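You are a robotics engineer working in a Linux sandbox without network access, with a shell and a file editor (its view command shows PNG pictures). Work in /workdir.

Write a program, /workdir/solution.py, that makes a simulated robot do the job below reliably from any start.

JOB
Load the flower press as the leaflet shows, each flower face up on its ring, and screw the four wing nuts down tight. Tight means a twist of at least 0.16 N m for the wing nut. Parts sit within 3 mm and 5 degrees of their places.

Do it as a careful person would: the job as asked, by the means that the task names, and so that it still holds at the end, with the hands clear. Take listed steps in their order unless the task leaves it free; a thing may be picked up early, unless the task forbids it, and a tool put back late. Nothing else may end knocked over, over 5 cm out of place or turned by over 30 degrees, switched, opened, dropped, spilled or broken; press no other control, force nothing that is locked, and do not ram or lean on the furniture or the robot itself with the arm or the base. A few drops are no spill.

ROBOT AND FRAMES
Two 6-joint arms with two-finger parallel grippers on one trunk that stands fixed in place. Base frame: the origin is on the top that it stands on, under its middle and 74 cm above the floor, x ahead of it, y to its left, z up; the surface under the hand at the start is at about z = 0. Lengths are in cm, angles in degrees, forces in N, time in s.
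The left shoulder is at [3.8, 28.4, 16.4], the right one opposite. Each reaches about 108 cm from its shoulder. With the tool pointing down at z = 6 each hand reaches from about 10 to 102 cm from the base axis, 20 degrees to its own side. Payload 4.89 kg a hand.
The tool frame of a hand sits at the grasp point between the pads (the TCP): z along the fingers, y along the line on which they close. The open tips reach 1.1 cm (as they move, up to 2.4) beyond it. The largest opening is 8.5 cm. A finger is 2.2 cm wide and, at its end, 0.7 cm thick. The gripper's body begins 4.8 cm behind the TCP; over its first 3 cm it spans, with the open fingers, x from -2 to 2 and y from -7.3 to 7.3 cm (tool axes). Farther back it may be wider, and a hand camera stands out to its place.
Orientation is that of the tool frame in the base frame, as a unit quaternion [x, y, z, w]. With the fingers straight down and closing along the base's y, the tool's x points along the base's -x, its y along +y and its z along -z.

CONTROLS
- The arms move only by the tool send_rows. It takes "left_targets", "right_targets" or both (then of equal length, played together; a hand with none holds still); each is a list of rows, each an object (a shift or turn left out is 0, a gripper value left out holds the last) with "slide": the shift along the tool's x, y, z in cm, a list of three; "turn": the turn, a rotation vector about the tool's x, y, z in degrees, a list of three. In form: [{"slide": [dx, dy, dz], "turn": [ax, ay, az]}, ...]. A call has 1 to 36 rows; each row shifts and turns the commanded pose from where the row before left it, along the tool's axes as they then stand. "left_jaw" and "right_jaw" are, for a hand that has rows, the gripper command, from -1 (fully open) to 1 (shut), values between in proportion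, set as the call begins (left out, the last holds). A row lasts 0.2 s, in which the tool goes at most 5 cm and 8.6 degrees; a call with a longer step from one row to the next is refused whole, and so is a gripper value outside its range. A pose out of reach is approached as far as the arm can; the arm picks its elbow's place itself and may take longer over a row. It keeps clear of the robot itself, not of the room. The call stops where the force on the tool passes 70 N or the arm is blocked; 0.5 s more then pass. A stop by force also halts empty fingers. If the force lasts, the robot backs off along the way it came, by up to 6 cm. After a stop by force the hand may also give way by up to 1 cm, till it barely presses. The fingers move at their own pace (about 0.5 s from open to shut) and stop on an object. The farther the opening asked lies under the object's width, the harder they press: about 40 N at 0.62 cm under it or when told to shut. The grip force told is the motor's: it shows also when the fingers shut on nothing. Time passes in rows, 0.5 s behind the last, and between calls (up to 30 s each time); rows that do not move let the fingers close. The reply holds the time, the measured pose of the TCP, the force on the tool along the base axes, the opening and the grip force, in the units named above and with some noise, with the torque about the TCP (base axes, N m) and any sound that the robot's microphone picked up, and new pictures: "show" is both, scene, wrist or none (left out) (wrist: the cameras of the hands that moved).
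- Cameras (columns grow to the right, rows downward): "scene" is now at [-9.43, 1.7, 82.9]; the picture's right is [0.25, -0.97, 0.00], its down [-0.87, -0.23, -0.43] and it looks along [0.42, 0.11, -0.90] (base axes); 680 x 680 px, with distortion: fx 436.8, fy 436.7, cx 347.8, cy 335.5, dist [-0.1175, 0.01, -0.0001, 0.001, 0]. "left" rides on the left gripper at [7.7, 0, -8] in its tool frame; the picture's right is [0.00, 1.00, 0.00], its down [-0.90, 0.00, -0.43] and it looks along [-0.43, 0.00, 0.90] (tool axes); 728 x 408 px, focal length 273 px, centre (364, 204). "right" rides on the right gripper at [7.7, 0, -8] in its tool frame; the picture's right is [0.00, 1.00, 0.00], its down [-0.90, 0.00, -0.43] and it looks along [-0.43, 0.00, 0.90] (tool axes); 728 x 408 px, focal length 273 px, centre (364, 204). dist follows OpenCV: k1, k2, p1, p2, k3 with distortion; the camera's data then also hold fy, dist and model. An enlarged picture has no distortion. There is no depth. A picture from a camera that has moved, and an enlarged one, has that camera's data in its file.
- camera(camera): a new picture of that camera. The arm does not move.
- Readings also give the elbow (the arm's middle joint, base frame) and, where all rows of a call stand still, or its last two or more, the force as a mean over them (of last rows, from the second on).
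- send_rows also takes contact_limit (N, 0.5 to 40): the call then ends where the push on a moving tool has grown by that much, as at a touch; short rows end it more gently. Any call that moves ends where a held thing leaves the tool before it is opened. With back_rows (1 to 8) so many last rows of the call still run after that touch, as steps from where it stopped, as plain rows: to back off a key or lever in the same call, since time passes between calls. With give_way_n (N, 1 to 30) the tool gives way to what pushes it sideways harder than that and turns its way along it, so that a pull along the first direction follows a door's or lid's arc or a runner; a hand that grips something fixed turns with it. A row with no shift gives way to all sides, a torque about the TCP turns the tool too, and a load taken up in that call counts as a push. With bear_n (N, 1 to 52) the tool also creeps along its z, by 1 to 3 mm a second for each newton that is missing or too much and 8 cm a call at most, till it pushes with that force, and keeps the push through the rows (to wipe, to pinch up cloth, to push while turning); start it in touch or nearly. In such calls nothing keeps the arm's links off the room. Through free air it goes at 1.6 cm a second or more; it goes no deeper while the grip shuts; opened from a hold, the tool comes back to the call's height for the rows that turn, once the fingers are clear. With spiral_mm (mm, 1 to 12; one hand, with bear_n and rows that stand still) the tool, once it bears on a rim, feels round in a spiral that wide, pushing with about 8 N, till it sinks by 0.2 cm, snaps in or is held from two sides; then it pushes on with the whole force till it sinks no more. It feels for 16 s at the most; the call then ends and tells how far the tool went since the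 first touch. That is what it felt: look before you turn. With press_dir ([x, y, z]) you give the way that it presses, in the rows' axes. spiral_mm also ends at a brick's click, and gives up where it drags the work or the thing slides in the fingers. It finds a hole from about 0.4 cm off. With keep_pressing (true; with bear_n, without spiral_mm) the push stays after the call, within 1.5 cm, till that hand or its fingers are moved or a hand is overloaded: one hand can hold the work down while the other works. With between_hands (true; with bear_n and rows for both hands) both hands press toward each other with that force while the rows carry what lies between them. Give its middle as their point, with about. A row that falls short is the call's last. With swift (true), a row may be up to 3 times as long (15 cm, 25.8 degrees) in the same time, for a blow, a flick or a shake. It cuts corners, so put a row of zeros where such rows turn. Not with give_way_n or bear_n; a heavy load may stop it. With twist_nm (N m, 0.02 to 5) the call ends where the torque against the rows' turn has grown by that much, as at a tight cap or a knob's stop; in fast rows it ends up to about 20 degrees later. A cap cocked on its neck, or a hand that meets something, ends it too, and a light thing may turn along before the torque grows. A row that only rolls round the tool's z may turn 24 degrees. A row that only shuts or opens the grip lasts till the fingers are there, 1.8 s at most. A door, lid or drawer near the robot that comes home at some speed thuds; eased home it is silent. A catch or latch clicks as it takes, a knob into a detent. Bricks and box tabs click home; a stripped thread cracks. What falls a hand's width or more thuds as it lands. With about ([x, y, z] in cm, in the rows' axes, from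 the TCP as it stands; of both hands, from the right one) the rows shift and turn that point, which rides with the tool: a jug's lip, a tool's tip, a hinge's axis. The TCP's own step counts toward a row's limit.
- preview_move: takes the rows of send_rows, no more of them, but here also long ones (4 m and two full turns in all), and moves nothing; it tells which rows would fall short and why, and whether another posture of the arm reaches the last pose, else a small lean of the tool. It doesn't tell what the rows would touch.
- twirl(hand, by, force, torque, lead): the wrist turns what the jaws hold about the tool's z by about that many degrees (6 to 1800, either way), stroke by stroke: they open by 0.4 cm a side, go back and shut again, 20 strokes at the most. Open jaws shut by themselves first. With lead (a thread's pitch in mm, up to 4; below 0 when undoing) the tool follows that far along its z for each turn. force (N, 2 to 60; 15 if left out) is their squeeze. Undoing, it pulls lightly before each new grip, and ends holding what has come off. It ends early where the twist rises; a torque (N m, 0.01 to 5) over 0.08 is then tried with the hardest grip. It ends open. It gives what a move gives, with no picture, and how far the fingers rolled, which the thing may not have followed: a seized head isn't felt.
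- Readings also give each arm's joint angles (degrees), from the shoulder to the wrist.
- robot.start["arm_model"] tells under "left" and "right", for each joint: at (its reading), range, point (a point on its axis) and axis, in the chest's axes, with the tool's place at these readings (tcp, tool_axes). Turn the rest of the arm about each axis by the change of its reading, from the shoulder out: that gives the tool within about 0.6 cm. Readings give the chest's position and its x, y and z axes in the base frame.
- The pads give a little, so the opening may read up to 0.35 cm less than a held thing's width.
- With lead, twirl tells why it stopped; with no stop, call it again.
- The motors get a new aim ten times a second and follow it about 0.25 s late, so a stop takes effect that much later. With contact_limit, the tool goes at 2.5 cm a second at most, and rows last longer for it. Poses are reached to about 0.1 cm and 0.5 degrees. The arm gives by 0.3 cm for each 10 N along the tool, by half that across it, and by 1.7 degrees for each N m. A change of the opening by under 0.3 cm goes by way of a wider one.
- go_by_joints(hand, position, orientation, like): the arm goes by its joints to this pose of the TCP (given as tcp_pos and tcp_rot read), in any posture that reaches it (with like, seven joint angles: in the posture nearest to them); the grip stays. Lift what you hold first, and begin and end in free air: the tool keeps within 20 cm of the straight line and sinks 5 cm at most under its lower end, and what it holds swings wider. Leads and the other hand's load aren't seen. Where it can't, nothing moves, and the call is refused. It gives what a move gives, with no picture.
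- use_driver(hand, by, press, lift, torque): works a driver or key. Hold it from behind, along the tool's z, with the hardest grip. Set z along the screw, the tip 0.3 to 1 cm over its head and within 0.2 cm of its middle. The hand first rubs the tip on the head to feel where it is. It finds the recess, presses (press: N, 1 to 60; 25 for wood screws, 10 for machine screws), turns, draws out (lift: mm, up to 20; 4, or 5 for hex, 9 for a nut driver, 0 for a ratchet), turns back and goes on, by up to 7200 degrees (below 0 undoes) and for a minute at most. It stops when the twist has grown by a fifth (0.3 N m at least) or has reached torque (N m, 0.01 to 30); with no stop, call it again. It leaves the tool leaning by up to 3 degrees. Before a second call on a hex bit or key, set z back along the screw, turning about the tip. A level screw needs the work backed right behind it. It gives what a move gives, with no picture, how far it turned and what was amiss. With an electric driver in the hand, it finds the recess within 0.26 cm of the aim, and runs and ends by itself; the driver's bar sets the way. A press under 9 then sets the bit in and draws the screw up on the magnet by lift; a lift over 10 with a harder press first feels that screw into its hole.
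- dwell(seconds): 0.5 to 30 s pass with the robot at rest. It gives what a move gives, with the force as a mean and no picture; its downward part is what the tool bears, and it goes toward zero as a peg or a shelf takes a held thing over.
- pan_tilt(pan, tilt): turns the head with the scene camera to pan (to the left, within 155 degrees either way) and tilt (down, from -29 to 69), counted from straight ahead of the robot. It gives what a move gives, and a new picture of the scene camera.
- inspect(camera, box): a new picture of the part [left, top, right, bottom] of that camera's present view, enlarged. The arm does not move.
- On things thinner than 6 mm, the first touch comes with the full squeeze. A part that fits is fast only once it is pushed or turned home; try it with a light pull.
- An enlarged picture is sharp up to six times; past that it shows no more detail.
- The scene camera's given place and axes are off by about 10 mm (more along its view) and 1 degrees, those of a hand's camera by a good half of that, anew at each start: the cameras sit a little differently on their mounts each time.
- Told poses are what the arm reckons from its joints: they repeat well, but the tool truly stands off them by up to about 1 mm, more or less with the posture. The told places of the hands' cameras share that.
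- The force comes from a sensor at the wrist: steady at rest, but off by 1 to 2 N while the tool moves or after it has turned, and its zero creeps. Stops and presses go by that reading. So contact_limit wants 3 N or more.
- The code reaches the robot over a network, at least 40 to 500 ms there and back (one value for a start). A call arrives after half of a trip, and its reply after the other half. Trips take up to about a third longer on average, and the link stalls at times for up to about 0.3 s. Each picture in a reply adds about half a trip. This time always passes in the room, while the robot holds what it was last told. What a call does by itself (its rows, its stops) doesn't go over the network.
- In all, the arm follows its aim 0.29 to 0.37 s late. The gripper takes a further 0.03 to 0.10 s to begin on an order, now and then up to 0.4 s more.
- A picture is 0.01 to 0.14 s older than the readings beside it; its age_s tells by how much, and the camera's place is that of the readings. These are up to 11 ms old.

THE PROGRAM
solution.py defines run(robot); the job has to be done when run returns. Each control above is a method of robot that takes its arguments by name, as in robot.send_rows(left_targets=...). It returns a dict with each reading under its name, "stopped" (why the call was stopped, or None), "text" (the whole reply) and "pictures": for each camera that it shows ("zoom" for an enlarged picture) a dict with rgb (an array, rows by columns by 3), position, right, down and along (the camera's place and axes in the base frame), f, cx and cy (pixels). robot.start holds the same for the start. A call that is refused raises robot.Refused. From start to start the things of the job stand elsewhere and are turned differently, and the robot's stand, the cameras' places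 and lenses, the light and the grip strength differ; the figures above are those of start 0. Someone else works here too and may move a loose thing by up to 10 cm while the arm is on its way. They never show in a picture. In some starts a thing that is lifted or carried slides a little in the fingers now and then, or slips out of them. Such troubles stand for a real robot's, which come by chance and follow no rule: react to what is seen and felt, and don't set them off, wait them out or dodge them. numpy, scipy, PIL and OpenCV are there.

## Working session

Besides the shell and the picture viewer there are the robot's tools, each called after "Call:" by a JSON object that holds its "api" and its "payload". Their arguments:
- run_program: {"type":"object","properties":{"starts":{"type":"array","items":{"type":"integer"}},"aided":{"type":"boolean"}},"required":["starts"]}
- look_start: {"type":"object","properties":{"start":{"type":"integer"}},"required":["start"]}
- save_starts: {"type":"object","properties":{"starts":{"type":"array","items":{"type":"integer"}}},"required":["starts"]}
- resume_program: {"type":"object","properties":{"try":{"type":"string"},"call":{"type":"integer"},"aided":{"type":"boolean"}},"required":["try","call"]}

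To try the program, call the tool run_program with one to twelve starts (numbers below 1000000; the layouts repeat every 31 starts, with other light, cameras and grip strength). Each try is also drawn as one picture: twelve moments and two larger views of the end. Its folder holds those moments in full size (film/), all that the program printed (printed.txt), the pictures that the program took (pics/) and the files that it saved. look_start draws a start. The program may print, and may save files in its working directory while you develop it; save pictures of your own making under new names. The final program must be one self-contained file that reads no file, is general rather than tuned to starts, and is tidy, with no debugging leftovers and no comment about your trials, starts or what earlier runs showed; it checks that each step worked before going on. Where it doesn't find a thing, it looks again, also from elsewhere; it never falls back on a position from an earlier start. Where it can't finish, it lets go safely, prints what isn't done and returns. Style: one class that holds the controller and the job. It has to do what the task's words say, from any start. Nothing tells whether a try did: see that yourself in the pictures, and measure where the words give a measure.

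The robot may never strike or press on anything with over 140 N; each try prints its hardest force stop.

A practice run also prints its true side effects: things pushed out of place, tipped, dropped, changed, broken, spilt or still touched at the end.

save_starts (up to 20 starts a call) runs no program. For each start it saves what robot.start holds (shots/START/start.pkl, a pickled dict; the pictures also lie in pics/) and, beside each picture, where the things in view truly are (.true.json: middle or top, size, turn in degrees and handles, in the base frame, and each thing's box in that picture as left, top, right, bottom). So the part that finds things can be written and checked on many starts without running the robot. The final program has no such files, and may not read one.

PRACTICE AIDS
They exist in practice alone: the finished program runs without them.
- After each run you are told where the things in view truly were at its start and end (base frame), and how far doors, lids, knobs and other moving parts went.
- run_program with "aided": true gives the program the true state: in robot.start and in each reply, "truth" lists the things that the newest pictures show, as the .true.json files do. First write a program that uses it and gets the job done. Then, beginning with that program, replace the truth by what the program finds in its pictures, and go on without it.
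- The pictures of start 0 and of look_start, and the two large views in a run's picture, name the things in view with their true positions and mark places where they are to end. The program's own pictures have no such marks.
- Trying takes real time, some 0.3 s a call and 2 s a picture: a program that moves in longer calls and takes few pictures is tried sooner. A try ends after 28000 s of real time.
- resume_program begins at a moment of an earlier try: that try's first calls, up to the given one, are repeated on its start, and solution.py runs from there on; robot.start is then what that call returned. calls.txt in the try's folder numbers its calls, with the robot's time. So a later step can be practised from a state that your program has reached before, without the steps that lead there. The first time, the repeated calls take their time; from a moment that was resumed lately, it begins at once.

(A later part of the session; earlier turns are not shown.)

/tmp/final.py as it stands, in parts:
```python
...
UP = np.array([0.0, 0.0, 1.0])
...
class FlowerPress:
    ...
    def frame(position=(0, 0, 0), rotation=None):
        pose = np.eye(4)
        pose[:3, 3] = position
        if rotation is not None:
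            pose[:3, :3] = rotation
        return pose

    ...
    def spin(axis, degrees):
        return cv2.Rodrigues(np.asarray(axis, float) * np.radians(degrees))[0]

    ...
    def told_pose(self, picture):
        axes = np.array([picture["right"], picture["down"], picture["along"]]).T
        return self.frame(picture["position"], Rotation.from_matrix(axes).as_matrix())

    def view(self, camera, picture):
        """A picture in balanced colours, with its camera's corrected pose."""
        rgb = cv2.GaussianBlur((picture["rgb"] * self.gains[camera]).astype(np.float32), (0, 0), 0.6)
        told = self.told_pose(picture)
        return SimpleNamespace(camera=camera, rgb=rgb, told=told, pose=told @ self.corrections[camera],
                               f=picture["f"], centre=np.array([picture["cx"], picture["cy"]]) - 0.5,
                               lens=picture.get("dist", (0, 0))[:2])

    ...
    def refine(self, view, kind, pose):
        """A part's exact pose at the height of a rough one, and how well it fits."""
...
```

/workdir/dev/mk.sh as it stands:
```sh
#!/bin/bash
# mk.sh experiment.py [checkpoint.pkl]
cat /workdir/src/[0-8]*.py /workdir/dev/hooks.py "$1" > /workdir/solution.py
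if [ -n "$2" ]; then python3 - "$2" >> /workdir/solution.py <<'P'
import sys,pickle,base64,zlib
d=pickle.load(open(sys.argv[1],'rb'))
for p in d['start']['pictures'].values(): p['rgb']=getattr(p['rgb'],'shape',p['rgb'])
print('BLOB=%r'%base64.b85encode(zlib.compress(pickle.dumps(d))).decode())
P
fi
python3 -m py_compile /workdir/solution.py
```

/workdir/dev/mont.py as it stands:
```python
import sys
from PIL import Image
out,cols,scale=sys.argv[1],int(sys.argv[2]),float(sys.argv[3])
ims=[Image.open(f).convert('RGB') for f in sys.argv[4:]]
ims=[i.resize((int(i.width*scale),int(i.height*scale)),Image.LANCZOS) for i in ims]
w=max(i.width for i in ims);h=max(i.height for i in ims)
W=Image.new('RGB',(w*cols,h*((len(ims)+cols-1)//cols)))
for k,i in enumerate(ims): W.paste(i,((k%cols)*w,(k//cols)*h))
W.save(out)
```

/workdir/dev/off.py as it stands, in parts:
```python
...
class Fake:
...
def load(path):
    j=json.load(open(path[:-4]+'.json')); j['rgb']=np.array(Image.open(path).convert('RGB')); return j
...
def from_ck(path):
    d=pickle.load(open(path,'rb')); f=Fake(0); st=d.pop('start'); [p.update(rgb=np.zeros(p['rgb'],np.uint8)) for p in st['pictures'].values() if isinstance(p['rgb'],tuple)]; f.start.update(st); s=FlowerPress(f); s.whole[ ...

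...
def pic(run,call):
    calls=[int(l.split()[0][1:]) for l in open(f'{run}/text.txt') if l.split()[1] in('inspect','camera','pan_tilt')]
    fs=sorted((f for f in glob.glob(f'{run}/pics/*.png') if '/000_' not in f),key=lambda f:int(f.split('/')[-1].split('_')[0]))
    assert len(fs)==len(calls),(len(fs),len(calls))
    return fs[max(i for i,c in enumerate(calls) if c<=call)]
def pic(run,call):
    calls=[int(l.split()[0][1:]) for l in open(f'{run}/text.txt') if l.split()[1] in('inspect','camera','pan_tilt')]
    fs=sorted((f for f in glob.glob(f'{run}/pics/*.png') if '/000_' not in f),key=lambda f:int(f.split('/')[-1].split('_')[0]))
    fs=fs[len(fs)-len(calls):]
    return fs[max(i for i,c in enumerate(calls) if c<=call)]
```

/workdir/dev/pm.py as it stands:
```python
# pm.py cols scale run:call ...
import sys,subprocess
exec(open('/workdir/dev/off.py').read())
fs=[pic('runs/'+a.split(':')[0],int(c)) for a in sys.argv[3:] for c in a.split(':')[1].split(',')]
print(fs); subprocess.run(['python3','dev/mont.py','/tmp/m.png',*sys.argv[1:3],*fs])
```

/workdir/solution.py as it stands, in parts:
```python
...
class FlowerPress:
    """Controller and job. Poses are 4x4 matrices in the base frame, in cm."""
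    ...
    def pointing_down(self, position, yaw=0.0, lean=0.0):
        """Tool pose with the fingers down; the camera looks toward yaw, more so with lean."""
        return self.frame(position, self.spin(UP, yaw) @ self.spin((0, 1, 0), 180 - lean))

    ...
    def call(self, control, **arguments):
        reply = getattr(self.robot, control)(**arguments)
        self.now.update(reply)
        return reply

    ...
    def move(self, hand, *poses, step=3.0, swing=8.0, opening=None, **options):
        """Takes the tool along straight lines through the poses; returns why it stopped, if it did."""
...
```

```bash
cd /workdir; sed -n '138,148p' runs/058_start36/calls.txt | cut -c1-200; cat > /tmp/a.py <<'E'
exec(open('dev/off.py').read())
import glob,re
run='runs/058_start36'
s=from_ck(glob.glob(run+'/ck_s2_*')[0])
L={int(l.split()[0][1:]):l for l in open(run+'/text.txt')}
for c in (141,146,172,177,200,205,228,233,258,263,285,290):
    p=load(pic(run,c)); tool=s.told_pose(p)@np.linalg.inv(s.mounts['left'])
    last=max(k for k in L if k<c and ' l=[' in L[k]); r=np.array(eval(re.search(r' l=(\[.*?\])',L[last]).group(1)))
    v=s.view('left',p)
    pose,share=s.refine(v,'daisy',tool@s.frame((0,0,1.7),s.spin((1,0,0),180)))
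    print(c,last,tool[:3,3]-r,'in hand',(np.linalg.inv(tool)@pose)[:3,3].round(3),round(share,2),p.get('age_s'))
print({k:v for k,v in p.items() if k!='rgb'})
E
python3 /tmp/a.py
```

```text
138 163.4 s send_rows
139 164.3 s send_rows
140 165.7 s send_rows
141 165.8 s inspect
142 165.9 s preview_move
143 166.0 s preview_move
144 168.8 s send_rows
145 170.5 s send_rows
146 170.6 s inspect
147 171.7 s send_rows
148 172.5 s send_rows
141 140 [-0.05  0.08  0.01] in hand [-0.12  0.09  1.7 ] 0.83 0.03
146 145 [-0.01  0.14  0.  ] in hand [-0.12  0.09  1.7 ] 0.81 0.03
172 171 [-0.04  0.07  0.07] in hand [-0.17  0.09  1.7 ] 0.86 0.035
177 176 [-0.09  0.04  0.02] in hand [-0.18  0.09  1.7 ] 0.83 0.026
200 199 [-0.06  0.05 -0.03] in hand [0.21 0.09 1.7 ] 1.0 0.029
205 204 [-0.02  0.16 -0.01] in hand [0.21 0.09 1.7 ] 1.0 0.02
228 227 [-0.03  0.12  0.  ] in hand [-0.02  0.09  1.7 ] 1.0 0.037
233 232 [-0.03  0.17 -0.02] in hand [-0.01  0.09  1.7 ] 1.0 0.026
258 257 [-0.05  0.01 -0.  ] in hand [-0.14  0.09  1.7 ] 0.72 0.028
263 262 [-0.08  0.04  0.02] in hand [-0.14  0.1   1.7 ] 0.72 0.04
285 284 [-0.01  0.04 -0.01] in hand [0.01 0.09 1.7 ] 0.86 0.024
290 289 [-0.01  0.14 -0.02] in hand [0.05 0.09 1.7 ] 0.92 0.032
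{'position': [33.1, 5.72, 14.23], 'right': [0.7053, -0.7089, -0.0082], 'down': [-0.6389, -0.6406, 0.426], 'along': [-0.3072, -0.2952, -0.9047], 'f': 1034.4, 'cx': 364.0, 'cy': 12.5, 'age_s': 0.032}
```

```bash
cd /workdir; cp solution.py dev/solution_058.py; cat > dev/t1.py <<'E'


def run(robot):
    s=FlowerPress(robot); h='left'
    def cam(r,k='zoom'): return (s.told_pose(r['pictures'][k])@np.linalg.inv(s.mounts[h]))[:3,3]
    print('start',s.now['left_tcp_pos'],s.now['left_tcp_rot'],s.mounts[h][:3,3])
    np.set_printoptions(precision=3)
    for k,(goal,step) in enumerate((((40,15,20),4.5),((40,15,14),1.5),((33,6,20),4.5),((33,6,14),1.5),((33.3,6.2,13),1.0))):
        s.move(h,s.pointing_down(goal,-60),step=step); print(k,'move',s.now['t'],s.now['left_tcp_pos'],s.now['left_tcp_rot'])
        r=robot.inspect(camera=h,box=[300,150,420,220]); print('  insp',r.get('t'),r.get('left_tcp_pos'),cam(r),sorted(r) if k==0 else '')
        r=robot.inspect(camera=h,box=[300,150,420,220]); print('  insp',r.get('t'),r.get('left_tcp_pos'),cam(r))
        r=robot.dwell(seconds=0.5); print('  dwell',r.get('t'),r.get('left_tcp_pos'),r['left_tcp_rot'])
        r=robot.inspect(camera=h,box=[300,150,420,220]); print('  insp',r.get('t'),r.get('left_tcp_pos'),cam(r))
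        r=s.call('send_rows',left_targets=[{}],show='wrist'); print('  still',r.get('t'),r.get('left_tcp_pos'),r['left_tcp_rot'],cam(r,h))
E
dev/mk.sh dev/t1.py
```

```text
(no output)
```

Call:
{"api": "run_program", "payload": {"starts": [36]}}

```text
start 36: the program ran to its end; ended at 19 s after 30 calls; force stops 0; side effects: none; picture: runs/059_start36/film.png
truly, at the start (base frame, cm): blotter pad middle [15.4, 21.7, 2.9], turned -102.0 degrees; blotter pad middle [25.7, 46.0, 2.9], turned -118.0 degrees; blotter pad middle [53.2, 28.7, 2.9], turned -83.0 degrees; daisy head middle [46.0, 13.8, 2.3], turned -90.0 degrees; daisy head middle [46.0, 6.6, 2.3], turned -90.0 degrees; daisy head middle [46.0, -0.6, 2.3], turned -90.0 degrees; daisy head middle [46.0, -7.8, 2.3], turned -90.0 degrees; gerbera head middle [46.0, -15.8, 2.3], turned -90.0 degrees; press top board middle [32.3, -13.5, 4.6], turned -101.0 degrees; washer middle [28.7, -31.7, 1.9], turned -93.0 degrees; washer middle [33.7, -32.0, 1.9], turned -93.0 degrees; washer middle [38.7, -32.2, 1.9], turned -93.0 degrees; washer middle [43.7, -32.4, 1.9], turned -93.0 degrees; wing nut middle [42.4, -38.4, 1.8], turned -129.0 degrees; wing nut middle [18.8, 0.4, 1.0], turned 38.0 degrees; wing nut middle [11.3, -17.4, 1.0], turned -125.0 degrees
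truly, at the end (base frame, cm): blotter pad middle [15.4, 21.7, 2.9], turned -102.0 degrees; blotter pad middle [25.7, 46.0, 2.9], turned -118.0 degrees; blotter pad middle [53.2, 28.7, 2.9], turned -83.0 degrees; daisy head middle [46.0, 13.8, 2.3], turned -90.0 degrees; daisy head middle [46.0, 6.6, 2.3], turned -90.0 degrees; daisy head middle [46.0, -0.6, 2.3], turned -90.0 degrees; daisy head middle [46.0, -7.8, 2.3], turned -90.0 degrees; gerbera head middle [46.0, -15.8, 2.3], turned -90.0 degrees; press top board middle [32.3, -13.5, 4.6], turned -101.0 degrees; washer middle [28.7, -31.7, 1.9], turned -93.0 degrees; washer middle [33.7, -32.0, 1.9], turned -93.0 degrees; washer middle [38.7, -32.2, 1.9], turned -93.0 degrees; washer middle [43.7, -32.4, 1.9], turned -93.0 degrees; wing nut middle [42.4, -38.4, 1.8], turned -129.0 degrees; wing nut middle [18.8, 0.4, 1.0], turned 38.0 degrees; wing nut middle [11.3, -17.4, 1.0], turned -125.0 degrees
start [55.52, 7.94, 31.37] [0.0, 1.0, 0.0, 0.0] [ 7.66  0.07 -7.92]
0 move 2.3 [39.99, 14.97, 19.96] [0.501, 0.866, 0.001, -0.001]
  insp None None [39.919 15.056 19.962] ['5.83 times; it has an f, cx and cy of its own', 'pictures', 'stopped', 'text']
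  insp None None [39.922 15.053 19.965]
  dwell 3.6 [40.02, 15.0, 19.98] [0.499, 0.867, 0.0, -0.001]
  insp None None [39.952 15.052 19.982]
  still 4.5 [40.02, 15.0, 19.98] [0.499, 0.867, 0.0, -0.001] [39.952 15.052 19.983]
1 move 6.0 [39.97, 14.96, 14.06] [0.499, 0.867, 0.0, -0.001]
  insp None None [39.891 15.023 14.042] 
  insp None None [39.892 15.022 14.043]
  dwell 7.2 [39.95, 14.97, 14.07] [0.499, 0.867, 0.0, -0.001]
  insp None None [39.881 15.032 14.042]
  still 8.2 [39.95, 14.97, 14.06] [0.499, 0.867, 0.0, -0.001] [39.881 15.032 14.042]
2 move 9.5 [32.89, 6.03, 19.92] [0.502, 0.865, 0.001, 0.001]
  insp None None [32.877  6.09  19.912] 
  insp None None [32.89   6.092 19.916]
  dwell 10.7 [32.93, 6.05, 19.93] [0.503, 0.864, 0.0, 0.001]
  insp None None [32.893  6.088 19.905]
  still 11.7 [32.93, 6.05, 19.93] [0.503, 0.864, 0.0, 0.001] [32.893  6.088 19.905]
3 move 13.1 [33.06, 6.01, 14.05] [0.499, 0.866, 0.0, -0.001]
  insp None None [33.016  6.079 14.017] 
  insp None None [33.017  6.078 14.019]
  dwell 14.4 [33.05, 6.02, 14.06] [0.499, 0.866, -0.001, 0.0]
  insp None None [33.009  6.076 14.041]
  still 15.3 [33.05, 6.02, 14.06] [0.499, 0.866, -0.001, 0.0] [33.009  6.077 14.03 ]
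4 move 16.4 [33.36, 6.16, 13.0] [0.499, 0.867, -0.001, 0.0]
  insp None None [33.296  6.235 12.99 ] 
  insp None None [33.297  6.236 12.99 ]
  dwell 17.6 [33.35, 6.17, 13.01] [0.499, 0.866, -0.001, 0.0]
  insp None None [33.287  6.236 12.99 ]
  still 18.6 [33.35, 6.16, 13.01] [0.499, 0.866, -0.001, 0.0] [33.287  6.236 12.99 ]
```

```bash
cd /workdir; cat > /tmp/a.py <<'E'
exec(open('dev/off.py').read())
import glob,re,sys
for run in ('runs/058_start36','runs/058_start34','runs/058_start44','runs/058_start42'):
  s=from_ck(glob.glob(run+'/ck_s2_*')[0])
  L={int(l.split()[0][1:]):l for l in open(run+'/text.txt')}
  calls=[c for c in L if L[c].split()[1] in('inspect','camera','pan_tilt')]
  fs=sorted((f for f in glob.glob(f'{run}/pics/*.json') if '/000_' not in f and 'true' not in f),key=lambda f:int(f.split('/')[-1].split('_')[0]))[-len(calls):]
  for h in ('left','right'):
    A=[];B=[];P=[]
    for c,f in zip(calls,fs):
        if f"'{h}'" not in L[c]: continue
        p=json.load(open(f)); tool=s.told_pose(p)@np.linalg.inv(s.mounts[h])
        last=max(k for k in L if k<c and f' {h[0]}=[' in L[k]); r=np.array(eval(re.search(r' %s=(\[.*?\])'%h[0],L[last]).group(1)))
        A.append(np.c_[tool[:3,:3],np.eye(3)]); B.append(tool[:3,3]-r); P.append(r)
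    A=np.array(A);B=np.array(B)
    for name,cols in (('tool',[0,1,2]),('world',[3,4,5]),('both',[0,1,3,4,5])):
        M=A[:,:,cols].reshape(-1,len(cols)); x=np.linalg.lstsq(M,B.ravel(),rcond=None)[0]
        print(run[-7:],h,len(B),name,x.round(3),'rms',(M@x-B.ravel()).reshape(-1,3).std(axis=0).round(3), s.mounts[h][:3,3].round(2) if name=='tool' else '')
E
python3 /tmp/a.py
```

```text
start36 left 52 tool [ 0.05 -0.05  0.  ] rms [0.04 0.03 0.02] [ 7.66  0.07 -7.92]
start36 left 52 world [-0.02  0.07 -0.  ] rms [0.05 0.06 0.02] 
start36 left 52 both [ 0.02 -0.09  0.03  0.08 -0.01] rms [0.02 0.02 0.02] 
start36 right 19 tool [-0.02  0.   -0.01] rms [0.02 0.01 0.02] [ 7.71 -0.01 -7.97]
start36 right 19 world [-0.04 -0.    0.01] rms [0.03 0.02 0.02] 
start36 right 19 both [-0.03  0.   -0.04 -0.    0.01] rms [0.02 0.01 0.01] 
start34 left 56 tool [-0.04 -0.02 -0.02] rms [0.03 0.03 0.02] [ 7.76 -0.   -7.9 ]
start34 left 56 world [-0.04 -0.03  0.02] rms [0.04 0.05 0.02] 
start34 left 56 both [-0.07  0.02 -0.08  0.    0.02] rms [0.02 0.02 0.02] 
start34 right 62 tool [0.03 0.04 0.01] rms [0.03 0.03 0.02] [ 7.68 -0.06 -7.98]
start34 right 62 world [-0.01 -0.03 -0.01] rms [0.05 0.04 0.02] 
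start34 right 62 both [ 0.01  0.07  0.03 -0.05 -0.01] rms [0.02 0.02 0.02] 
start44 left 68 tool [ 0.03 -0.02 -0.  ] rms [0.03 0.03 0.02] [ 7.7   0.06 -7.91]
start44 left 68 world [-0.01  0.05  0.  ] rms [0.04 0.04 0.02] 
start44 left 68 both [ 0.   -0.06  0.02  0.07  0.  ] rms [0.02 0.02 0.02] 
start44 right 71 tool [0.02 0.04 0.01] rms [0.03 0.03 0.02] [ 7.7  -0.02 -7.98]
start44 right 71 world [-0.04 -0.02 -0.01] rms [0.04 0.03 0.02] 
start44 right 71 both [-0.01  0.04 -0.03 -0.03 -0.01] rms [0.02 0.02 0.02] 
start42 left 20 tool [-0.02  0.1  -0.01] rms [0.02 0.02 0.02] [ 7.7  -0.09 -7.93]
start42 left 20 world [-0.01 -0.07 -0.  ] rms [0.07 0.08 0.03] 
start42 left 20 both [-0.01  0.1  -0.01 -0.08  0.  ] rms [0.02 0.02 0.02] 
start42 right 86 tool [ 0.01 -0.    0.01] rms [0.02 0.02 0.02] [ 7.66  0.   -7.99]
start42 right 86 world [ 0.02  0.   -0.01] rms [0.02 0.03 0.02] 
start42 right 86 both [ 0.03  0.01  0.04  0.01 -0.01] rms [0.02 0.02 0.02] 
```

```bash
cd /workdir; grep -vE 'brass|sight|stroke' runs/058_start73/log.txt | awk '/#55[0-9]\]|#56[0-9]\]|#57[0-9]\]/' | cut -c1-200; awk '{n=substr($1,2)+0; if (n>=573 && n<=595) print}' runs/058_start73/text.txt | grep -v '^$' | sed -E 's/(left|right) joints allow[^|]*//; s/\| *(left|right)_mean force[^|]*//g' | cut -c1-330
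```

```text
[676s #553] tip 0.765 [ 0.   -0.03  0.  ]
[678s #555] in hand nut 0.861 [-0.03 -0.09  0.   -0.   -0.    0.  ]
[678s #555] held at [ 0.1  -0.05  1.66] 0.03
[686s #561] threaded nut 0.648
[690s #568] preview right [ 36.01 -44.98  40.  ]  row 10, 11, 12, 13, 14, 15, 16, 17, 18, 19, 20, 21, 22 (row 10: the arm would mee
[690s #569] preview right [ 36.01 -44.98  40.  ]  row 16, 17, 18, 19, 20, 21, 22, 23, 24, 25, 26, 27 (row 16: the arm would meet th
[690s #570] preview right [ 36.01 -44.98  40.  ]  row 10, 11, 12, 13, 14, 15, 16, 17, 18, 19, 20, 21, 22 (row 10: the arm would mee
[690s #571] preview right [ 36.01 -44.98  40.  ]  row 10, 11, 12, 13, 14, 15, 16, 17, 18, 19, 20, 21, 22 (row 10: the arm would mee
[690s #572] preview right [ 36.01 -44.98  40.  ]  row 16, 17, 18, 19, 20, 21, 22, 23, 24, 25, 26, 27 (row 16: the arm would meet th
[703s #577] pick nut left [ 20.86 -48.29   1.  ] nut 20.917 -35 3.108 0
#573 preview_move {'left_targets': 26} l=None j=None w=None F=None every row is in reach
#574 send_rows {'left_targets': 24} l=[36.02, 44.86, 40.39] j=[-31.8, -28.9, 0.0, 102.6, 73.6, 90.1, -32.0] w=2.23 F=[0.9, -0.5, 0.9] 
#575 preview_move {'right_targets': 22} r=None j=None w=None F=None every row is in reach
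#576 send_rows {'right_targets': 20} r=[36.04, -44.96, 39.99] j=[-31.9, -29.1, 0.0, 103.3, 74.3, 90.1, -32.0] w=2.36 F=[0.7, 0.7, -0.2] 
#577 preview_move {'left_targets': 36} l=None j=None w=None F=None every row is in reach
#578 preview_move {'left_targets': 34} l=None j=None w=None F=None every row is in reach
#579 send_rows {'left_targets': 32, 'left_jaw': 0.3647058823529411} l=[31.52, -44.46, 11.77] j=[56.2, 70.1, 0.0, 16.7, 78.3, 56.1, 74.8] w=2.65 F=[0.5, -1.4, 0.4] 
#580 inspect {'camera': 'left', 'box': [253, 71, 477, 197]} 3.24 times; it has an f, cx and cy of its own
#581 preview_move {'left_targets': 6} l=None j=None w=None F=None every row is in reach
#582 send_rows {'left_targets': 4, 'left_jaw': 0.3647058823529411} l=[23.7, -47.51, 6.51] j=[61.5, 69.8, 0.0, 25.8, 90.5, 55.4, 81.0] w=2.65 F=[1.4, -1.4, 0.4] 
#583 inspect {'camera': 'left', 'box': [219, 147, 504, 306]} 2.55 times; it has an f, cx and cy of its own
#584 send_rows {'left_targets': 2, 'left_jaw': 0.3999999999999999} l=[23.7, -47.73, 5.62] j=[61.8, 80.6, 0.0, 3.9, 74.8, 56.2, 72.6] w=2.56 F=[1.0, -1.4, 0.2] left hand out of reach, approached as far as the arm can: row 2 (row 2: joint 3 at its end (1 is at the shoulder); short by 1.1 cm and 8.0 degrees) | 
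#585 send_rows {'left_targets': 6, 'contact_limit': 5} l=[23.69, -47.61, 5.08] j=[61.7, 81.7, 0.0, 2.4, 73.8, 56.2, 70.9] w=2.56 F=[0.2, 0.0, 0.3] left hand out of reach, approached as far as the arm can: row 2 (row 2: joint 3 at its end (1 is at the shoulder); short by 0.5 cm and 2.0 degrees) | 
#586 send_rows {'left_targets': 23, 'contact_limit': 4} l=[21.45, -47.64, 3.2] j=[63.2, 83.4, 0.0, 1.1, 72.9, 56.8, 67.0] w=2.56 F=[0.9, -0.7, 2.5] 
#587 send_rows {'left_targets': 1, 'left_jaw': 0.2094117647058823} l=[21.42, -47.65, 3.04] j=[63.2, 83.3, 0.0, 1.5, 73.2, 56.8, 67.0] w=3.37 F=[-0.8, -0.1, -0.9] left_mean force: [-0.29, 0.03, 0.08] | 
#588 send_rows {'left_targets': 4} l=[21.43, -47.65, 3.05] j=[63.2, 83.3, 0.0, 1.4, 73.2, 56.8, 67.0] w=3.37 F=[-0.6, 0.3, -1.0] left hand out of reach, approached as far as the arm can: row 1 (row 1: joint 3 at its end (1 is at the shoulder); short by 1.1 cm and 0.0 degrees) | 
#589 send_rows {'left_targets': 7} l=[21.34, -47.36, 6.74] j=[63.1, 80.9, 0.0, 1.2, 70.8, 56.7, 67.2] w=3.37 F=[-0.4, -0.2, -1.0] left hand out of reach, approached as far as the arm can: row 3 (row 3: joint 3 at its end (1 is at the shoulder); short by 1.9 cm and 0.0 degrees) | 
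#590 send_rows {'left_targets': 1, 'left_jaw': 0.018823529411764683} l=[21.32, -47.36, 6.7] j=[63.2, 80.9, 0.0, 1.2, 70.8, 56.7, 67.2] w=4.16 F=[-0.2, -0.4, -0.8] left_mean force: [-0.43, -0.38, -0.84] | 
#591 send_rows {'left_targets': 4} l=[22.34, -46.93, 8.33] j=[62.4, 79.8, 0.0, 1.2, 69.7, 56.8, 66.6] w=4.16 F=[-0.5, 0.1, -0.6] left hand out of reach, approached as far as the arm can: row 3 (row 3: joint 3 at its end (1 is at the shoulder); short by 1.1 cm and 0.0 degrees) | 
#592 send_rows {'left_targets': 4} l=[22.31, -46.73, 10.24] j=[62.4, 78.4, 0.0, 1.2, 68.7, 56.8, 66.7] w=4.16 F=[-0.9, 0.0, -0.6] left hand out of reach, approached as far as the arm can: row 2 (row 2: joint 3 at its end (1 is at the shoulder); short by 2.0 cm and 0.0 degrees) | 
#593 send_rows {'left_targets': 1, 'left_jaw': -0.1670588235294117} l=[22.32, -46.73, 10.23] j=[62.4, 78.4, 0.0, 1.2, 68.7, 56.8, 66.7] w=4.97 F=[-0.8, 0.3, -0.6] left_mean force: [-0.71, 0.06, -0.74] | 
#594 send_rows {'left_targets': 4} l=[22.75, -46.53, 10.89] j=[62.1, 78.0, 0.0, 1.2, 68.3, 56.8, 66.4] w=4.97 F=[-0.2, -0.1, -0.7] left hand out of reach, approached as far as the arm can: row 2 (row 2: the arm would meet the other arm; short by 1.0 cm and 0.0 degrees) | 
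#595 send_rows {'left_targets': 3} l=[22.75, -46.53, 10.9] j=[62.1, 77.9, 0.0, 1.2, 68.3, 56.8, 66.4] w=4.97 F=[-0.4, 0.0, -0.5] left hand out of reach, approached as far as the arm can: row 1 (row 1: the arm would meet the other arm; short by 1.7 cm and 0.0 degrees) | 
```

View /workdir/runs/058_start73/film.png

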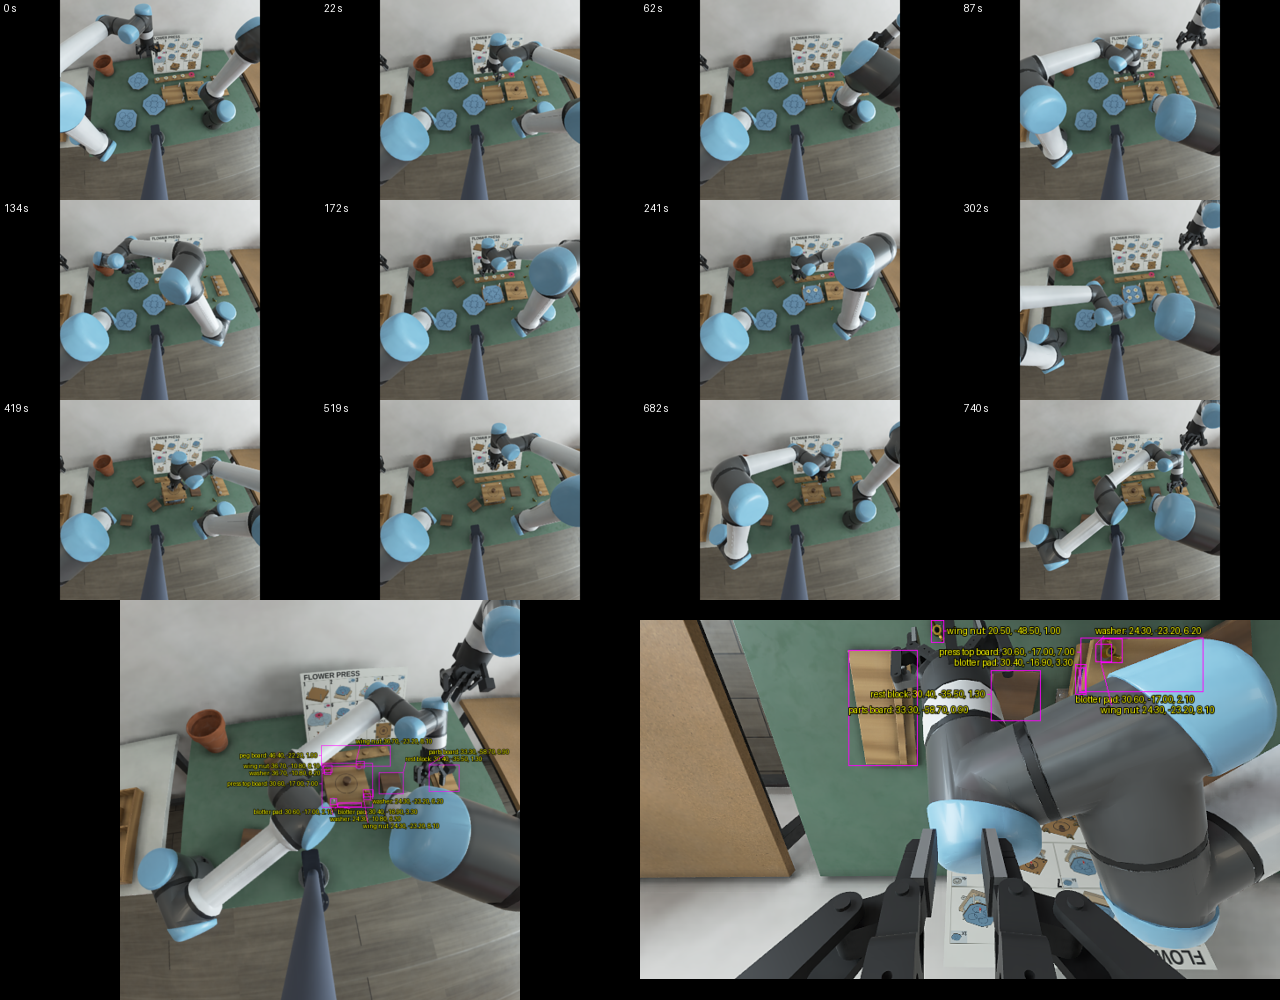

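```bash
cd /workdir; for n in 63 41 44 64 40; do echo "== $n"; grep -vE 'preview|brass|sight|stroke|held at' runs/058_start$n/log.txt | grep -B3 -A2 SETBACK | cut -c1-150; done; python3 - <<'E'
exec(open('/workdir/dev/off.py').read())
s=FlowerPress(Fake(0)); print(s.arms['left'].limits, s.arms['right'].limits)
E
```

```text
== 63
[714s #602] threaded nut 0.69
[718s #609] pick nut right [ 15.41 -37.3    1.  ] nut 60.687 -50 0.54 0
[725s #615] locate nut [ 15.22 -37.78   1.04] miss 0.015
[733s #618] SETBACK the fingers do not get down to a nut
[744s #630] pick nut right [ 15.22 -37.78   1.04] wings 370.016 -62 1.033 0
[752s #636] locate nut [ 15.17 -37.81   0.97] miss 0.027
== 41
[652s #536] in hand nut 0.833 [ 0.08 -0.01  0.   -0.   -0.   -0.  ]
[660s #542] threaded nut 0.614
[665s #549] pick nut right [ 16.83 -32.36   1.  ] nut 26.281 -50 2.454 0
[673s #555] SETBACK a nut is not where it was
[684s #567] pick nut right [ 17.67 -40.52   1.  ] nut 3.391 -50 2.451 0
[692s #573] locate nut [ 17.58 -40.62   0.9 ] miss 0.056
--
[738s #612] threaded nut 0.712
[743s #619] pick nut right [21.   -5.97  1.  ] nut 235.451 -20 0.683 0
[754s #625] locate nut [20.87 -5.98  0.95] miss 0.011
[761s #628] SETBACK the fingers do not get down to a nut
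[777s #641] pick nut right [20.87 -5.98  0.95] wings 169.406 -20 0.02 0
[784s #647] locate nut [20.86 -5.96  0.92] miss 0.023
[788s #650] SETBACK the fingers do not get down to a nut
[799s #662] pick nut right [20.86 -5.96  0.92] nut 245.206 -20 0.454 0
[810s #668] locate nut [20.83 -5.95  0.9 ] miss 0.036
== 44
[687s #493] bolts [np.float64(0.01), np.float64(0.0), np.float64(0.01), np.float64(0.01)]
[687s #493] checkpoint s8
[695s #500] pick nut left [ 37.7  -23.47   1.  ] nut 9.427 0 3.374 0
[702s #506] SETBACK a nut is not where it was
[722s #520] pick nut right [ 43.43 -18.59   1.  ] nut 14.945 0 3.374 0
[729s #526] locate nut [ 43.38 -18.58   0.97] miss 0.017
--
[791s #573] threaded nut 0.644
[797s #580] pick nut right [ 9.2  -5.48  1.  ] nut 309.346 -35 2.344 0
[807s #586] locate nut [ 8.83 -5.52  0.93] miss 0.025
[816s #589] SETBACK the fingers do not get down to a nut
[831s #601] pick nut right [ 8.83 -5.52  0.93] wings 355.999 -35 1.578 0
[840s #607] locate nut [ 8.85 -5.52  1.04] miss 0.002
== 64
[584s #471] bolts [np.float64(0.01), np.float64(0.0), np.float64(0.01), np.float64(0.0)]
[584s #471] checkpoint s8
[590s #478] pick nut left [ 45.91 -19.71   1.  ] nut 310.699 0 2.612 0
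[596s #484] SETBACK a nut is not where it was
[613s #498] pick nut right [ 38.21 -36.91   1.  ] nut 328.627 0 3.374 0
[618s #504] locate nut [ 38.23 -37.14   0.99] miss 0.005
--
[670s #550] threaded nut 0.564
[675s #557] pick nut right [ 30.57 -39.25   1.  ] nut 50.552 0 2.021 0
[682s #563] locate nut [ 30.36 -39.66   1.08] miss 0.015
[687s #566] SETBACK the fingers do not get down to a nut
[700s #578] pick nut right [ 41.   -21.67   1.  ] nut 133.545 0 3.374 0
[705s #584] locate nut [ 41.18 -21.57   1.07] miss 0.007
== 40
[679s #472] bolts [np.float64(0.01), np.float64(0.0), np.float64(0.01), np.float64(0.68)]
[686s #476] pick washer right [ 25.32 -28.12   2.  ] washer 358.04 0 1.34 90
[694s #482] locate washer [ 25.33 -28.08   1.89] miss 0.02
[700s #485] SETBACK the fingers do not get down to a washer
[715s #496] bolts [np.float64(0.01), np.float64(0.0), np.float64(0.0), np.float64(0.71)]
[733s #503] pick washer left [ 25.33 -28.08   1.89] washer 178.04 0 2.995 90
--
[834s #576] locate nut [ 44.05 -20.73   0.97] miss 0.01
[842s #580] gripped left [44.08, -20.8, 2.64] F [0.0, 0.6, 0.6] T [-0.04, 0.0, -0.01] w 1.56 17.4 
[844s #582] in hand nut 0.361 [ 0.33 -0.06  0.    0.   -0.    0.  ]
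[844s #582] SETBACK the nut did not come along
[844s #583] in hand nut 0.36 [ 0.33 -0.06  0.    0.   -0.    0.  ]
[875s #601] pick nut right [ 47.   -36.84   1.  ] nut 341.244 0 3.374 0
[[-170.  170.]
 [ -95.  112.]
 [   2.  164.]
 [ -66.  273.]
 [-170.  170.]
 [-175.  175.]] [[-170.  170.]
 [ -95.  112.]
 [   2.  164.]
 [ -66.  273.]
 [-170.  170.]
 [-175.  175.]]
```

```bash
cd /workdir; f(){ echo "== $1"; awk -v a=$2 -v b=$3 '{n=substr($1,2)+0; if (n>=a && n<=b) print}' runs/058_start$1/text.txt | grep -v '^$' | sed -E 's/(left|right) joints allow[^|]*//; s/\| *(left|right)_mean force[^|]*//g; s/the force on the tool changed by as much as was asked;.*/CONTACT/' | cut -c1-290; }; f 63 616 618; f 41 626 628; f 41 648 650; f 44 587 589; f 64 564 566; f 40 483 485; f 40 579 586; python3 dev/pm.py 3 0.6 058_start63:615 058_start41:625 058_start44:586 058_start64:563 058_start40:482,582
```

```text
== 63
#616 send_rows {'right_targets': 1, 'right_jaw': 0.3647058823529411} r=[16.85, -34.68, 5.51] j=[25.3, -5.4, 0.0, 147.2, 98.5, 118.2, -26.6] w=2.65 F=[-2.6, -0.3, 0.6] right hand out of reach, approached as far as the arm can: row 1 (row 1: the arm would meet the robot's body; short by 1.0 
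#617 send_rows {'right_targets': 6, 'contact_limit': 5} r=[16.84, -34.68, 5.33] j=[25.3, -5.0, 0.0, 147.3, 99.1, 118.2, -26.6] w=2.65 F=[0.0, 0.4, 0.3] right hand out of reach, approached as far as the arm can: row 2 (row 2: the arm would meet the robot's body; short by 0.5 cm and 0.0 degr
#618 send_rows {'right_targets': 24, 'contact_limit': 4} r=[16.84, -34.68, 5.33] j=[25.3, -5.0, 0.0, 147.3, 99.1, 118.2, -26.6] w=2.65 F=[0.2, -0.3, 0.0] 
== 41
#626 send_rows {'right_targets': 2, 'right_jaw': 0.4352941176470587} r=[20.69, -6.45, 6.43] j=[45.9, -4.1, 0.0, 151.6, 167.6, 88.2, 175.5] w=2.37 F=[1.5, -9.1, -0.7] right hand out of reach, approached as far as the arm can: row 2 (row 2: joint 6 at its end (1 is at the shoulder); short by
#627 send_rows {'right_targets': 6, 'contact_limit': 5} r=[20.88, -6.59, 5.98] j=[45.3, -3.2, 0.0, 151.8, 168.4, 87.8, 175.4] w=2.37 F=[-0.6, 0.2, -0.9] right hand out of reach, approached as far as the arm can: row 2 (row 2: joint 6 at its end (1 is at the shoulder); short by 0.5 cm and 1
#628 send_rows {'right_targets': 22, 'contact_limit': 4} r=[21.3, -7.04, 3.82] j=[43.9, 2.1, 0.0, 153.7, 175.8, 87.3, 175.3] w=2.37 F=[0.6, 0.1, 0.8] | stopped in row 22 (right hand): CONTACT
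== 41
#648 send_rows {'right_targets': 1, 'right_jaw': -0.11764705882352944} r=[20.53, -5.83, 5.3] j=[59.9, 4.4, 0.0, 139.9, 150.5, 109.0, -108.4] w=4.76 F=[-1.1, 12.1, 3.0] 
#649 send_rows {'right_targets': 4, 'contact_limit': 5} r=[20.56, -5.89, 3.56] j=[59.9, 7.4, 0.0, 140.9, 154.5, 109.0, -108.3] w=4.76 F=[0.0, 1.1, -0.2] 
#650 send_rows {'right_targets': 7, 'contact_limit': 4} r=[20.47, -5.9, 3.51] j=[60.0, 7.4, 0.0, 140.9, 154.6, 109.0, -108.3] w=4.76 F=[-0.3, -0.5, 1.3] | stopped in row 3 (right hand): CONTACT
== 44
#587 send_rows {'right_targets': 2, 'right_jaw': 0.3999999999999999} r=[10.61, -8.16, 5.54] j=[29.4, -16.1, 0.0, 158.8, 138.9, 55.2, 83.7] w=2.56 F=[-4.3, -0.8, 2.1] right hand out of reach, approached as far as the arm can: row 2 (row 2: the arm would meet the robot's body; short by 0.9 c
#588 send_rows {'right_targets': 6, 'contact_limit': 5} r=[10.62, -8.18, 5.43] j=[29.4, -15.8, 0.0, 158.9, 139.3, 55.2, 83.7] w=2.56 F=[-0.4, 0.1, -0.5] right hand out of reach, approached as far as the arm can: row 1 (row 1: the arm would meet the robot's body; short by 0.4 cm and 1.0 deg
#589 send_rows {'right_targets': 25, 'contact_limit': 4} r=[10.61, -8.18, 5.43] j=[29.4, -15.8, 0.0, 158.9, 139.3, 55.2, 83.7] w=2.56 F=[0.4, 0.5, -0.8] 
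== 64
#564 send_rows {'right_targets': 1, 'right_jaw': 0.48235294117647054} r=[30.41, -39.68, 5.44] j=[-27.5, -28.7, 0.0, 156.5, 127.9, 90.2, -74.7] w=2.18 F=[-0.3, 0.3, -0.5] 
#565 send_rows {'right_targets': 4, 'contact_limit': 5} r=[30.42, -39.7, 3.61] j=[-27.5, -24.5, 0.0, 158.6, 134.3, 90.2, -74.7] w=2.18 F=[0.3, 0.0, -0.3] 
#566 send_rows {'right_targets': 7, 'contact_limit': 4} r=[30.42, -39.69, 3.4] j=[-28.0, -24.0, 0.0, 158.8, 134.6, 89.8, -75.2] w=2.18 F=[-0.7, 0.5, 0.3] 
== 40
#483 send_rows {'right_targets': 1, 'right_jaw': 0.2705882352941177} r=[25.23, -28.13, 6.36] j=[1.4, -33.1, 0.0, 156.2, 123.0, 90.0, 3.4] w=3.08 F=[-1.0, 0.2, 0.8] 
#484 send_rows {'right_targets': 4, 'contact_limit': 5} r=[25.4, -28.11, 4.59] j=[1.5, -28.9, 0.0, 158.1, 129.1, 90.0, 3.5] w=3.08 F=[0.1, 0.3, 0.1] 
#485 send_rows {'right_targets': 7, 'contact_limit': 4} r=[25.37, -28.08, 4.12] j=[1.4, -28.4, 0.0, 159.0, 131.0, 89.9, 3.3] w=3.08 F=[0.0, 0.0, 0.0] 
== 40
#579 send_rows {'left_targets': 6, 'contact_limit': 4} l=[44.08, -20.8, 2.62] j=[48.2, 42.9, 0.0, 79.0, 121.9, 89.9, -40.2] w=2.15 F=[0.2, 0.0, -0.2] 
#580 send_rows {'left_targets': 1, 'left_jaw': 0.8352941176470589} l=[44.08, -20.8, 2.64] j=[48.3, 43.1, 0.0, 78.5, 121.1, 90.1, -39.6] w=1.56 F=[0.0, 0.6, 0.6] left_mean force: [-0.11, 0.15, 0.11] | 
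#581 send_rows {'left_targets': 4} l=[44.07, -20.75, 6.64] j=[48.3, 40.3, 0.0, 76.9, 116.7, 90.1, -39.6] w=1.56 F=[0.4, 0.3, -1.4] 
#582 inspect {'camera': 'left', 'box': [272, 197, 460, 303]} 3.85 times; it has an f, cx and cy of its own
#583 inspect {'camera': 'left', 'box': [272, 197, 460, 303]} 3.85 times; it has an f, cx and cy of its own
#584 send_rows {'left_targets': 3} l=[44.05, -20.73, 10.62] j=[48.3, 37.9, 0.0, 74.6, 112.1, 90.1, -39.6] w=1.56 F=[0.2, -0.1, -0.9] 
#585 preview_move {'left_targets': 4} l=None j=None w=None F=None every row is in reach
#586 send_rows {'left_targets': 2} l=[44.08, -20.77, 6.58] j=[48.3, 40.4, 0.0, 76.9, 116.8, 90.1, -39.6] w=1.56 F=[0.3, -0.2, -0.1] 
['runs/058_start63/pics/664_zoom.png', 'runs/058_start41/pics/675_zoom.png', 'runs/058_start44/pics/635_zoom.png', 'runs/058_start64/pics/611_zoom.png', 'runs/058_start40/pics/530_zoom.png', 'runs/058_start40/pics/634_zoom.png']
```

View /tmp/m.png

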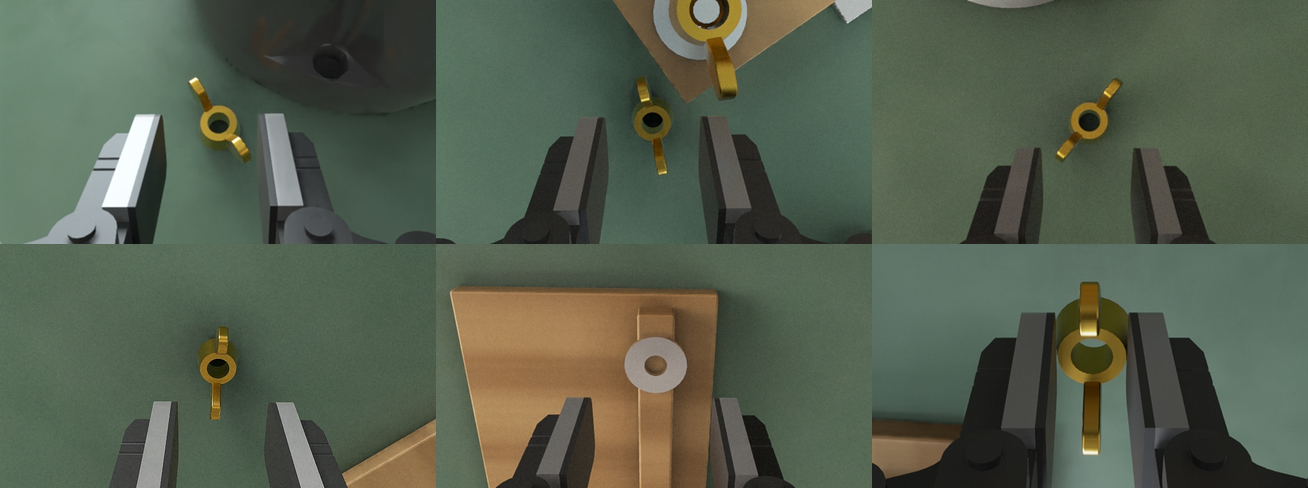

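```bash
cd /workdir; cat > /tmp/a.py <<'E'
exec(open('dev/off.py').read())
import glob,re
def vec(t): return np.array([float(x) for x in re.findall(r'-?\d+\.?\d*(?:e-?\d+)?',t)])
rows=[]
for run in sorted(glob.glob('runs/05[78]_start*')):
    L=open(run+'/log.txt').read().splitlines(); k=0; cur=None; out=[]
    for i,l in enumerate(L):
        if '] plan ' in l:
            p=l.split('] plan ')[1]; hand=p.split()[1]; flip,turn,yaw=p.split(']')[1].split(); yaw=float(yaw); gc=[]
        if 'grip change' in l: gc.append(vec(l.split('grip change')[1]))
        if 'laid pad' in l:
            e=vec(l.split('laid pad')[1]); k+=1
            r=next((vec(m.split('rings')[1].split(']')[0]) for m in L[i:i+5] if 'rings' in m),None)
            R=FlowerPress.spin(UP,-yaw)[:2,:2]
            out.append(f"{k}{hand[0]}{int(flip):+d} y{yaw:4.0f} head{(R@e[:2]).round(2)} z{e[2]:.2f} hand{(R@r[1:3]).round(2) if r is not None else ''}")
            rows.append((k,*(R@e[:2]),*((R@r[1:3]) if r is not None else (np.nan,np.nan))))
    print(run[5:8],run[14:].ljust(3),' | '.join(out))
rows=np.array(rows)
for k in (1,2,3): print(k,np.nanmean(rows[rows[:,0]==k,1:],axis=0),np.nanstd(rows[rows[:,0]==k,1:],axis=0))
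E
python3 /tmp/a.py 2>&1 | grep -v Warn
```

```text
  for k in (1,2,3): print(k,np.nanmean(rows[rows[:,0]==k,1:],axis=0),np.nanstd(rows[rows[:,0]==k,1:],axis=0))
  var = nanvar(a, axis=axis, dtype=dtype, out=out, ddof=ddof,
057 100 1l-1 y-180 head[-0.1   0.01] z-0.14 hand[-0.02  0.03] | 2r-1 y 180 head[ 0.   -0.05] z-0.15 hand[ 0.09 -0.03] | 3l-1 y-180 head[ 0.06 -0.07] z-0.22 hand
057 12  1l-1 y -90 head[-0.19  0.12] z-0.25 hand[-0.16 -0.  ] | 2l-1 y 180 head[-0.08 -0.02] z-0.25 hand[0.02 0.  ] | 3l+1 y 180 head[-0.07  0.02] z-0.26 hand
057 132 1l-1 y-180 head[-0.15 -0.07] z-0.40 hand[ 0.07 -0.  ] | 2l+1 y -90 head[-0.08  0.18] z-0.41 hand[ 0.01 -0.02] | 3l-1 y-180 head[-0.06 -0.06] z-0.38 hand
057 15  1r-1 y 180 head[-0.01 -0.01] z-0.21 hand[0.09 0.06] | 2l+1 y-180 head[ 0.01 -0.  ] z-0.16 hand[ 0.09 -0.02] | 3l+1 y  90 head[-0.03 -0.07] z-0.16 hand
057 33  1l+1 y -90 head[-0.02  0.11] z-0.23 hand[0.02 0.02] | 2l+1 y-180 head[-0.02 -0.01] z-0.17 hand[ 0.06 -0.  ] | 3l+1 y  90 head[-0.   -0.08] z-0.19 hand
057 37  1l-1 y 180 head[-0.07 -0.05] z-0.31 hand[ 0.13 -0.02] | 2l-1 y -90 head[0.12 0.09] z-0.25 hand[ 0.12 -0.03] | 3l-1 y -90 head[-0.21  0.04] z-0.32 hand
057 42  1r-1 y-180 head[ 0.08 -0.03] z-0.06 hand[0.14 0.01] | 2l-1 y-180 head[ 0.12 -0.04] z-0.11 hand[ 0.16 -0.03] | 3r-1 y-180 head[-0.17  0.02] z-0.08 hand
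057 45  1l-1 y 180 head[-0.1  -0.07] z-0.21 hand[-0.02 -0.05] | 2l+1 y 180 head[-0.01 -0.05] z-0.20 hand[0.07 0.  ] | 3l-1 y 180 head[-0.13 -0.05] z-0.22 hand
057 62  1l-1 y 180 head[-0.06 -0.08] z-0.22 hand[ 0.05 -0.03] | 2l-1 y 180 head[-0.1  -0.05] z-0.26 hand[0.05 0.02] | 3l+1 y -90 head[-0.09  0.08] z-0.20 hand
057 66  1l-1 y-180 head[-0.09  0.01] z-0.14 hand[-0.11 -0.01] | 2l+1 y -90 head[0.11 0.06] z-0.17 hand[ 0.12 -0.  ] | 3l+1 y-180 head[-0.11 -0.03] z-0.18 hand
058 107 1l-1 y-180 head[ 0.02 -0.04] z-0.12 hand[ 0.1  -0.04] | 2l+1 y -90 head[0.01 0.03] z-0.11 hand[ 0.01 -0.01] | 3l-1 y-180 head[0.13 0.01] z-0.08 hand
058 34  1r+1 y-180 head[-0.1   0.01] z-0.17 hand[-0.01  0.02] | 2l-1 y-180 head[-0.06  0.  ] z-0.15 hand[0.04 0.01] | 3l-1 y-180 head[-0.05 -0.01] z-0.17 hand
058 35  1l-1 y 180 head[-0.12 -0.  ] z-0.15 hand[-0.05  0.02] | 2l+1 y -90 head[0.01 0.08] z-0.15 hand[0.02 0.01] | 3l+1 y 180 head[-0.08 -0.02] z-0.20 hand
058 36  1l-1 y 180 head[-0.22 -0.17] z-0.35 hand[-0.06 -0.13]
058 40  1l-1 y-180 head[-0.21 -0.03] z-0.31 hand[-0.07  0.  ] | 2l-1 y -90 head[-0.02  0.17] z-0.35 hand[0.03 0.03] | 3l-1 y-180 head[-0.07 -0.03] z-0.37 hand
058 41  1l-1 y -90 head[-0.24  0.13] z-0.26 hand[-0.24  0.01] | 2r-1 y 180 head[-0.15 -0.04] z-0.30 hand[-0.01 -0.05] | 3l+1 y  90 head[-0.05 -0.08] z-0.23 hand
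058 42  1r-1 y-180 head[-0.11 -0.04] z-0.06 hand[-0.07  0.  ] | 2l-1 y-180 head[0.06 0.01] z-0.12 hand[0.15 0.04] | 3r-1 y-180 head[-0.14 -0.04] z-0.07 hand
058 44  1l-1 y-180 head[-0.22 -0.06] z-0.30 hand[-0.05 -0.01] | 2l+1 y -90 head[0.02 0.12] z-0.25 hand[ 0.07 -0.01] | 3l-1 y -90 head[-0.17  0.14] z-0.32 hand
058 63  1r-1 y 180 head[-0.38 -0.01] z-0.27 hand[-0.26  0.02] | 2l-1 y -90 head[-0.04  0.14] z-0.32 hand[ 0.03 -0.01] | 3l-1 y-180 head[-0.21 -0.02] z-0.33 hand
058 64  1l+1 y 180 head[-0.18  0.01] z-0.06 hand[-0.15  0.02] | 2l+1 y -90 head[-0.02  0.01] z-0.08 hand[-0.01 -0.04] | 3l+1 y  90 head[ 0.05 -0.06] z-0.16 hand
058 73  1r+1 y-180 head[-0.11  0.05] z-0.15 hand[-0.04  0.01] | 2l-1 y-180 head[ 0.01 -0.02] z-0.19 hand[ 0.1  -0.03] | 3r-1 y-180 head[-0.17  0.05] z-0.22 hand
058 93  1l+1 y 180 head[-0.19 -0.09] z-0.28 hand[-0.07 -0.04] | 2l-1 y 180 head[-0.04 -0.08] z-0.28 hand[ 0.1  -0.01] | 3l-1 y 180 head[-0.1  -0.05] z-0.30 hand
1 [-0.13 -0.01 -0.04 -0.01] [0.1  0.07 0.11 0.04]
2 [-0.01  0.03  0.06 -0.01] [0.07 0.08 0.05 0.02]
3 [-0.08 -0.01   nan   nan] [0.09 0.06  nan  nan]
```

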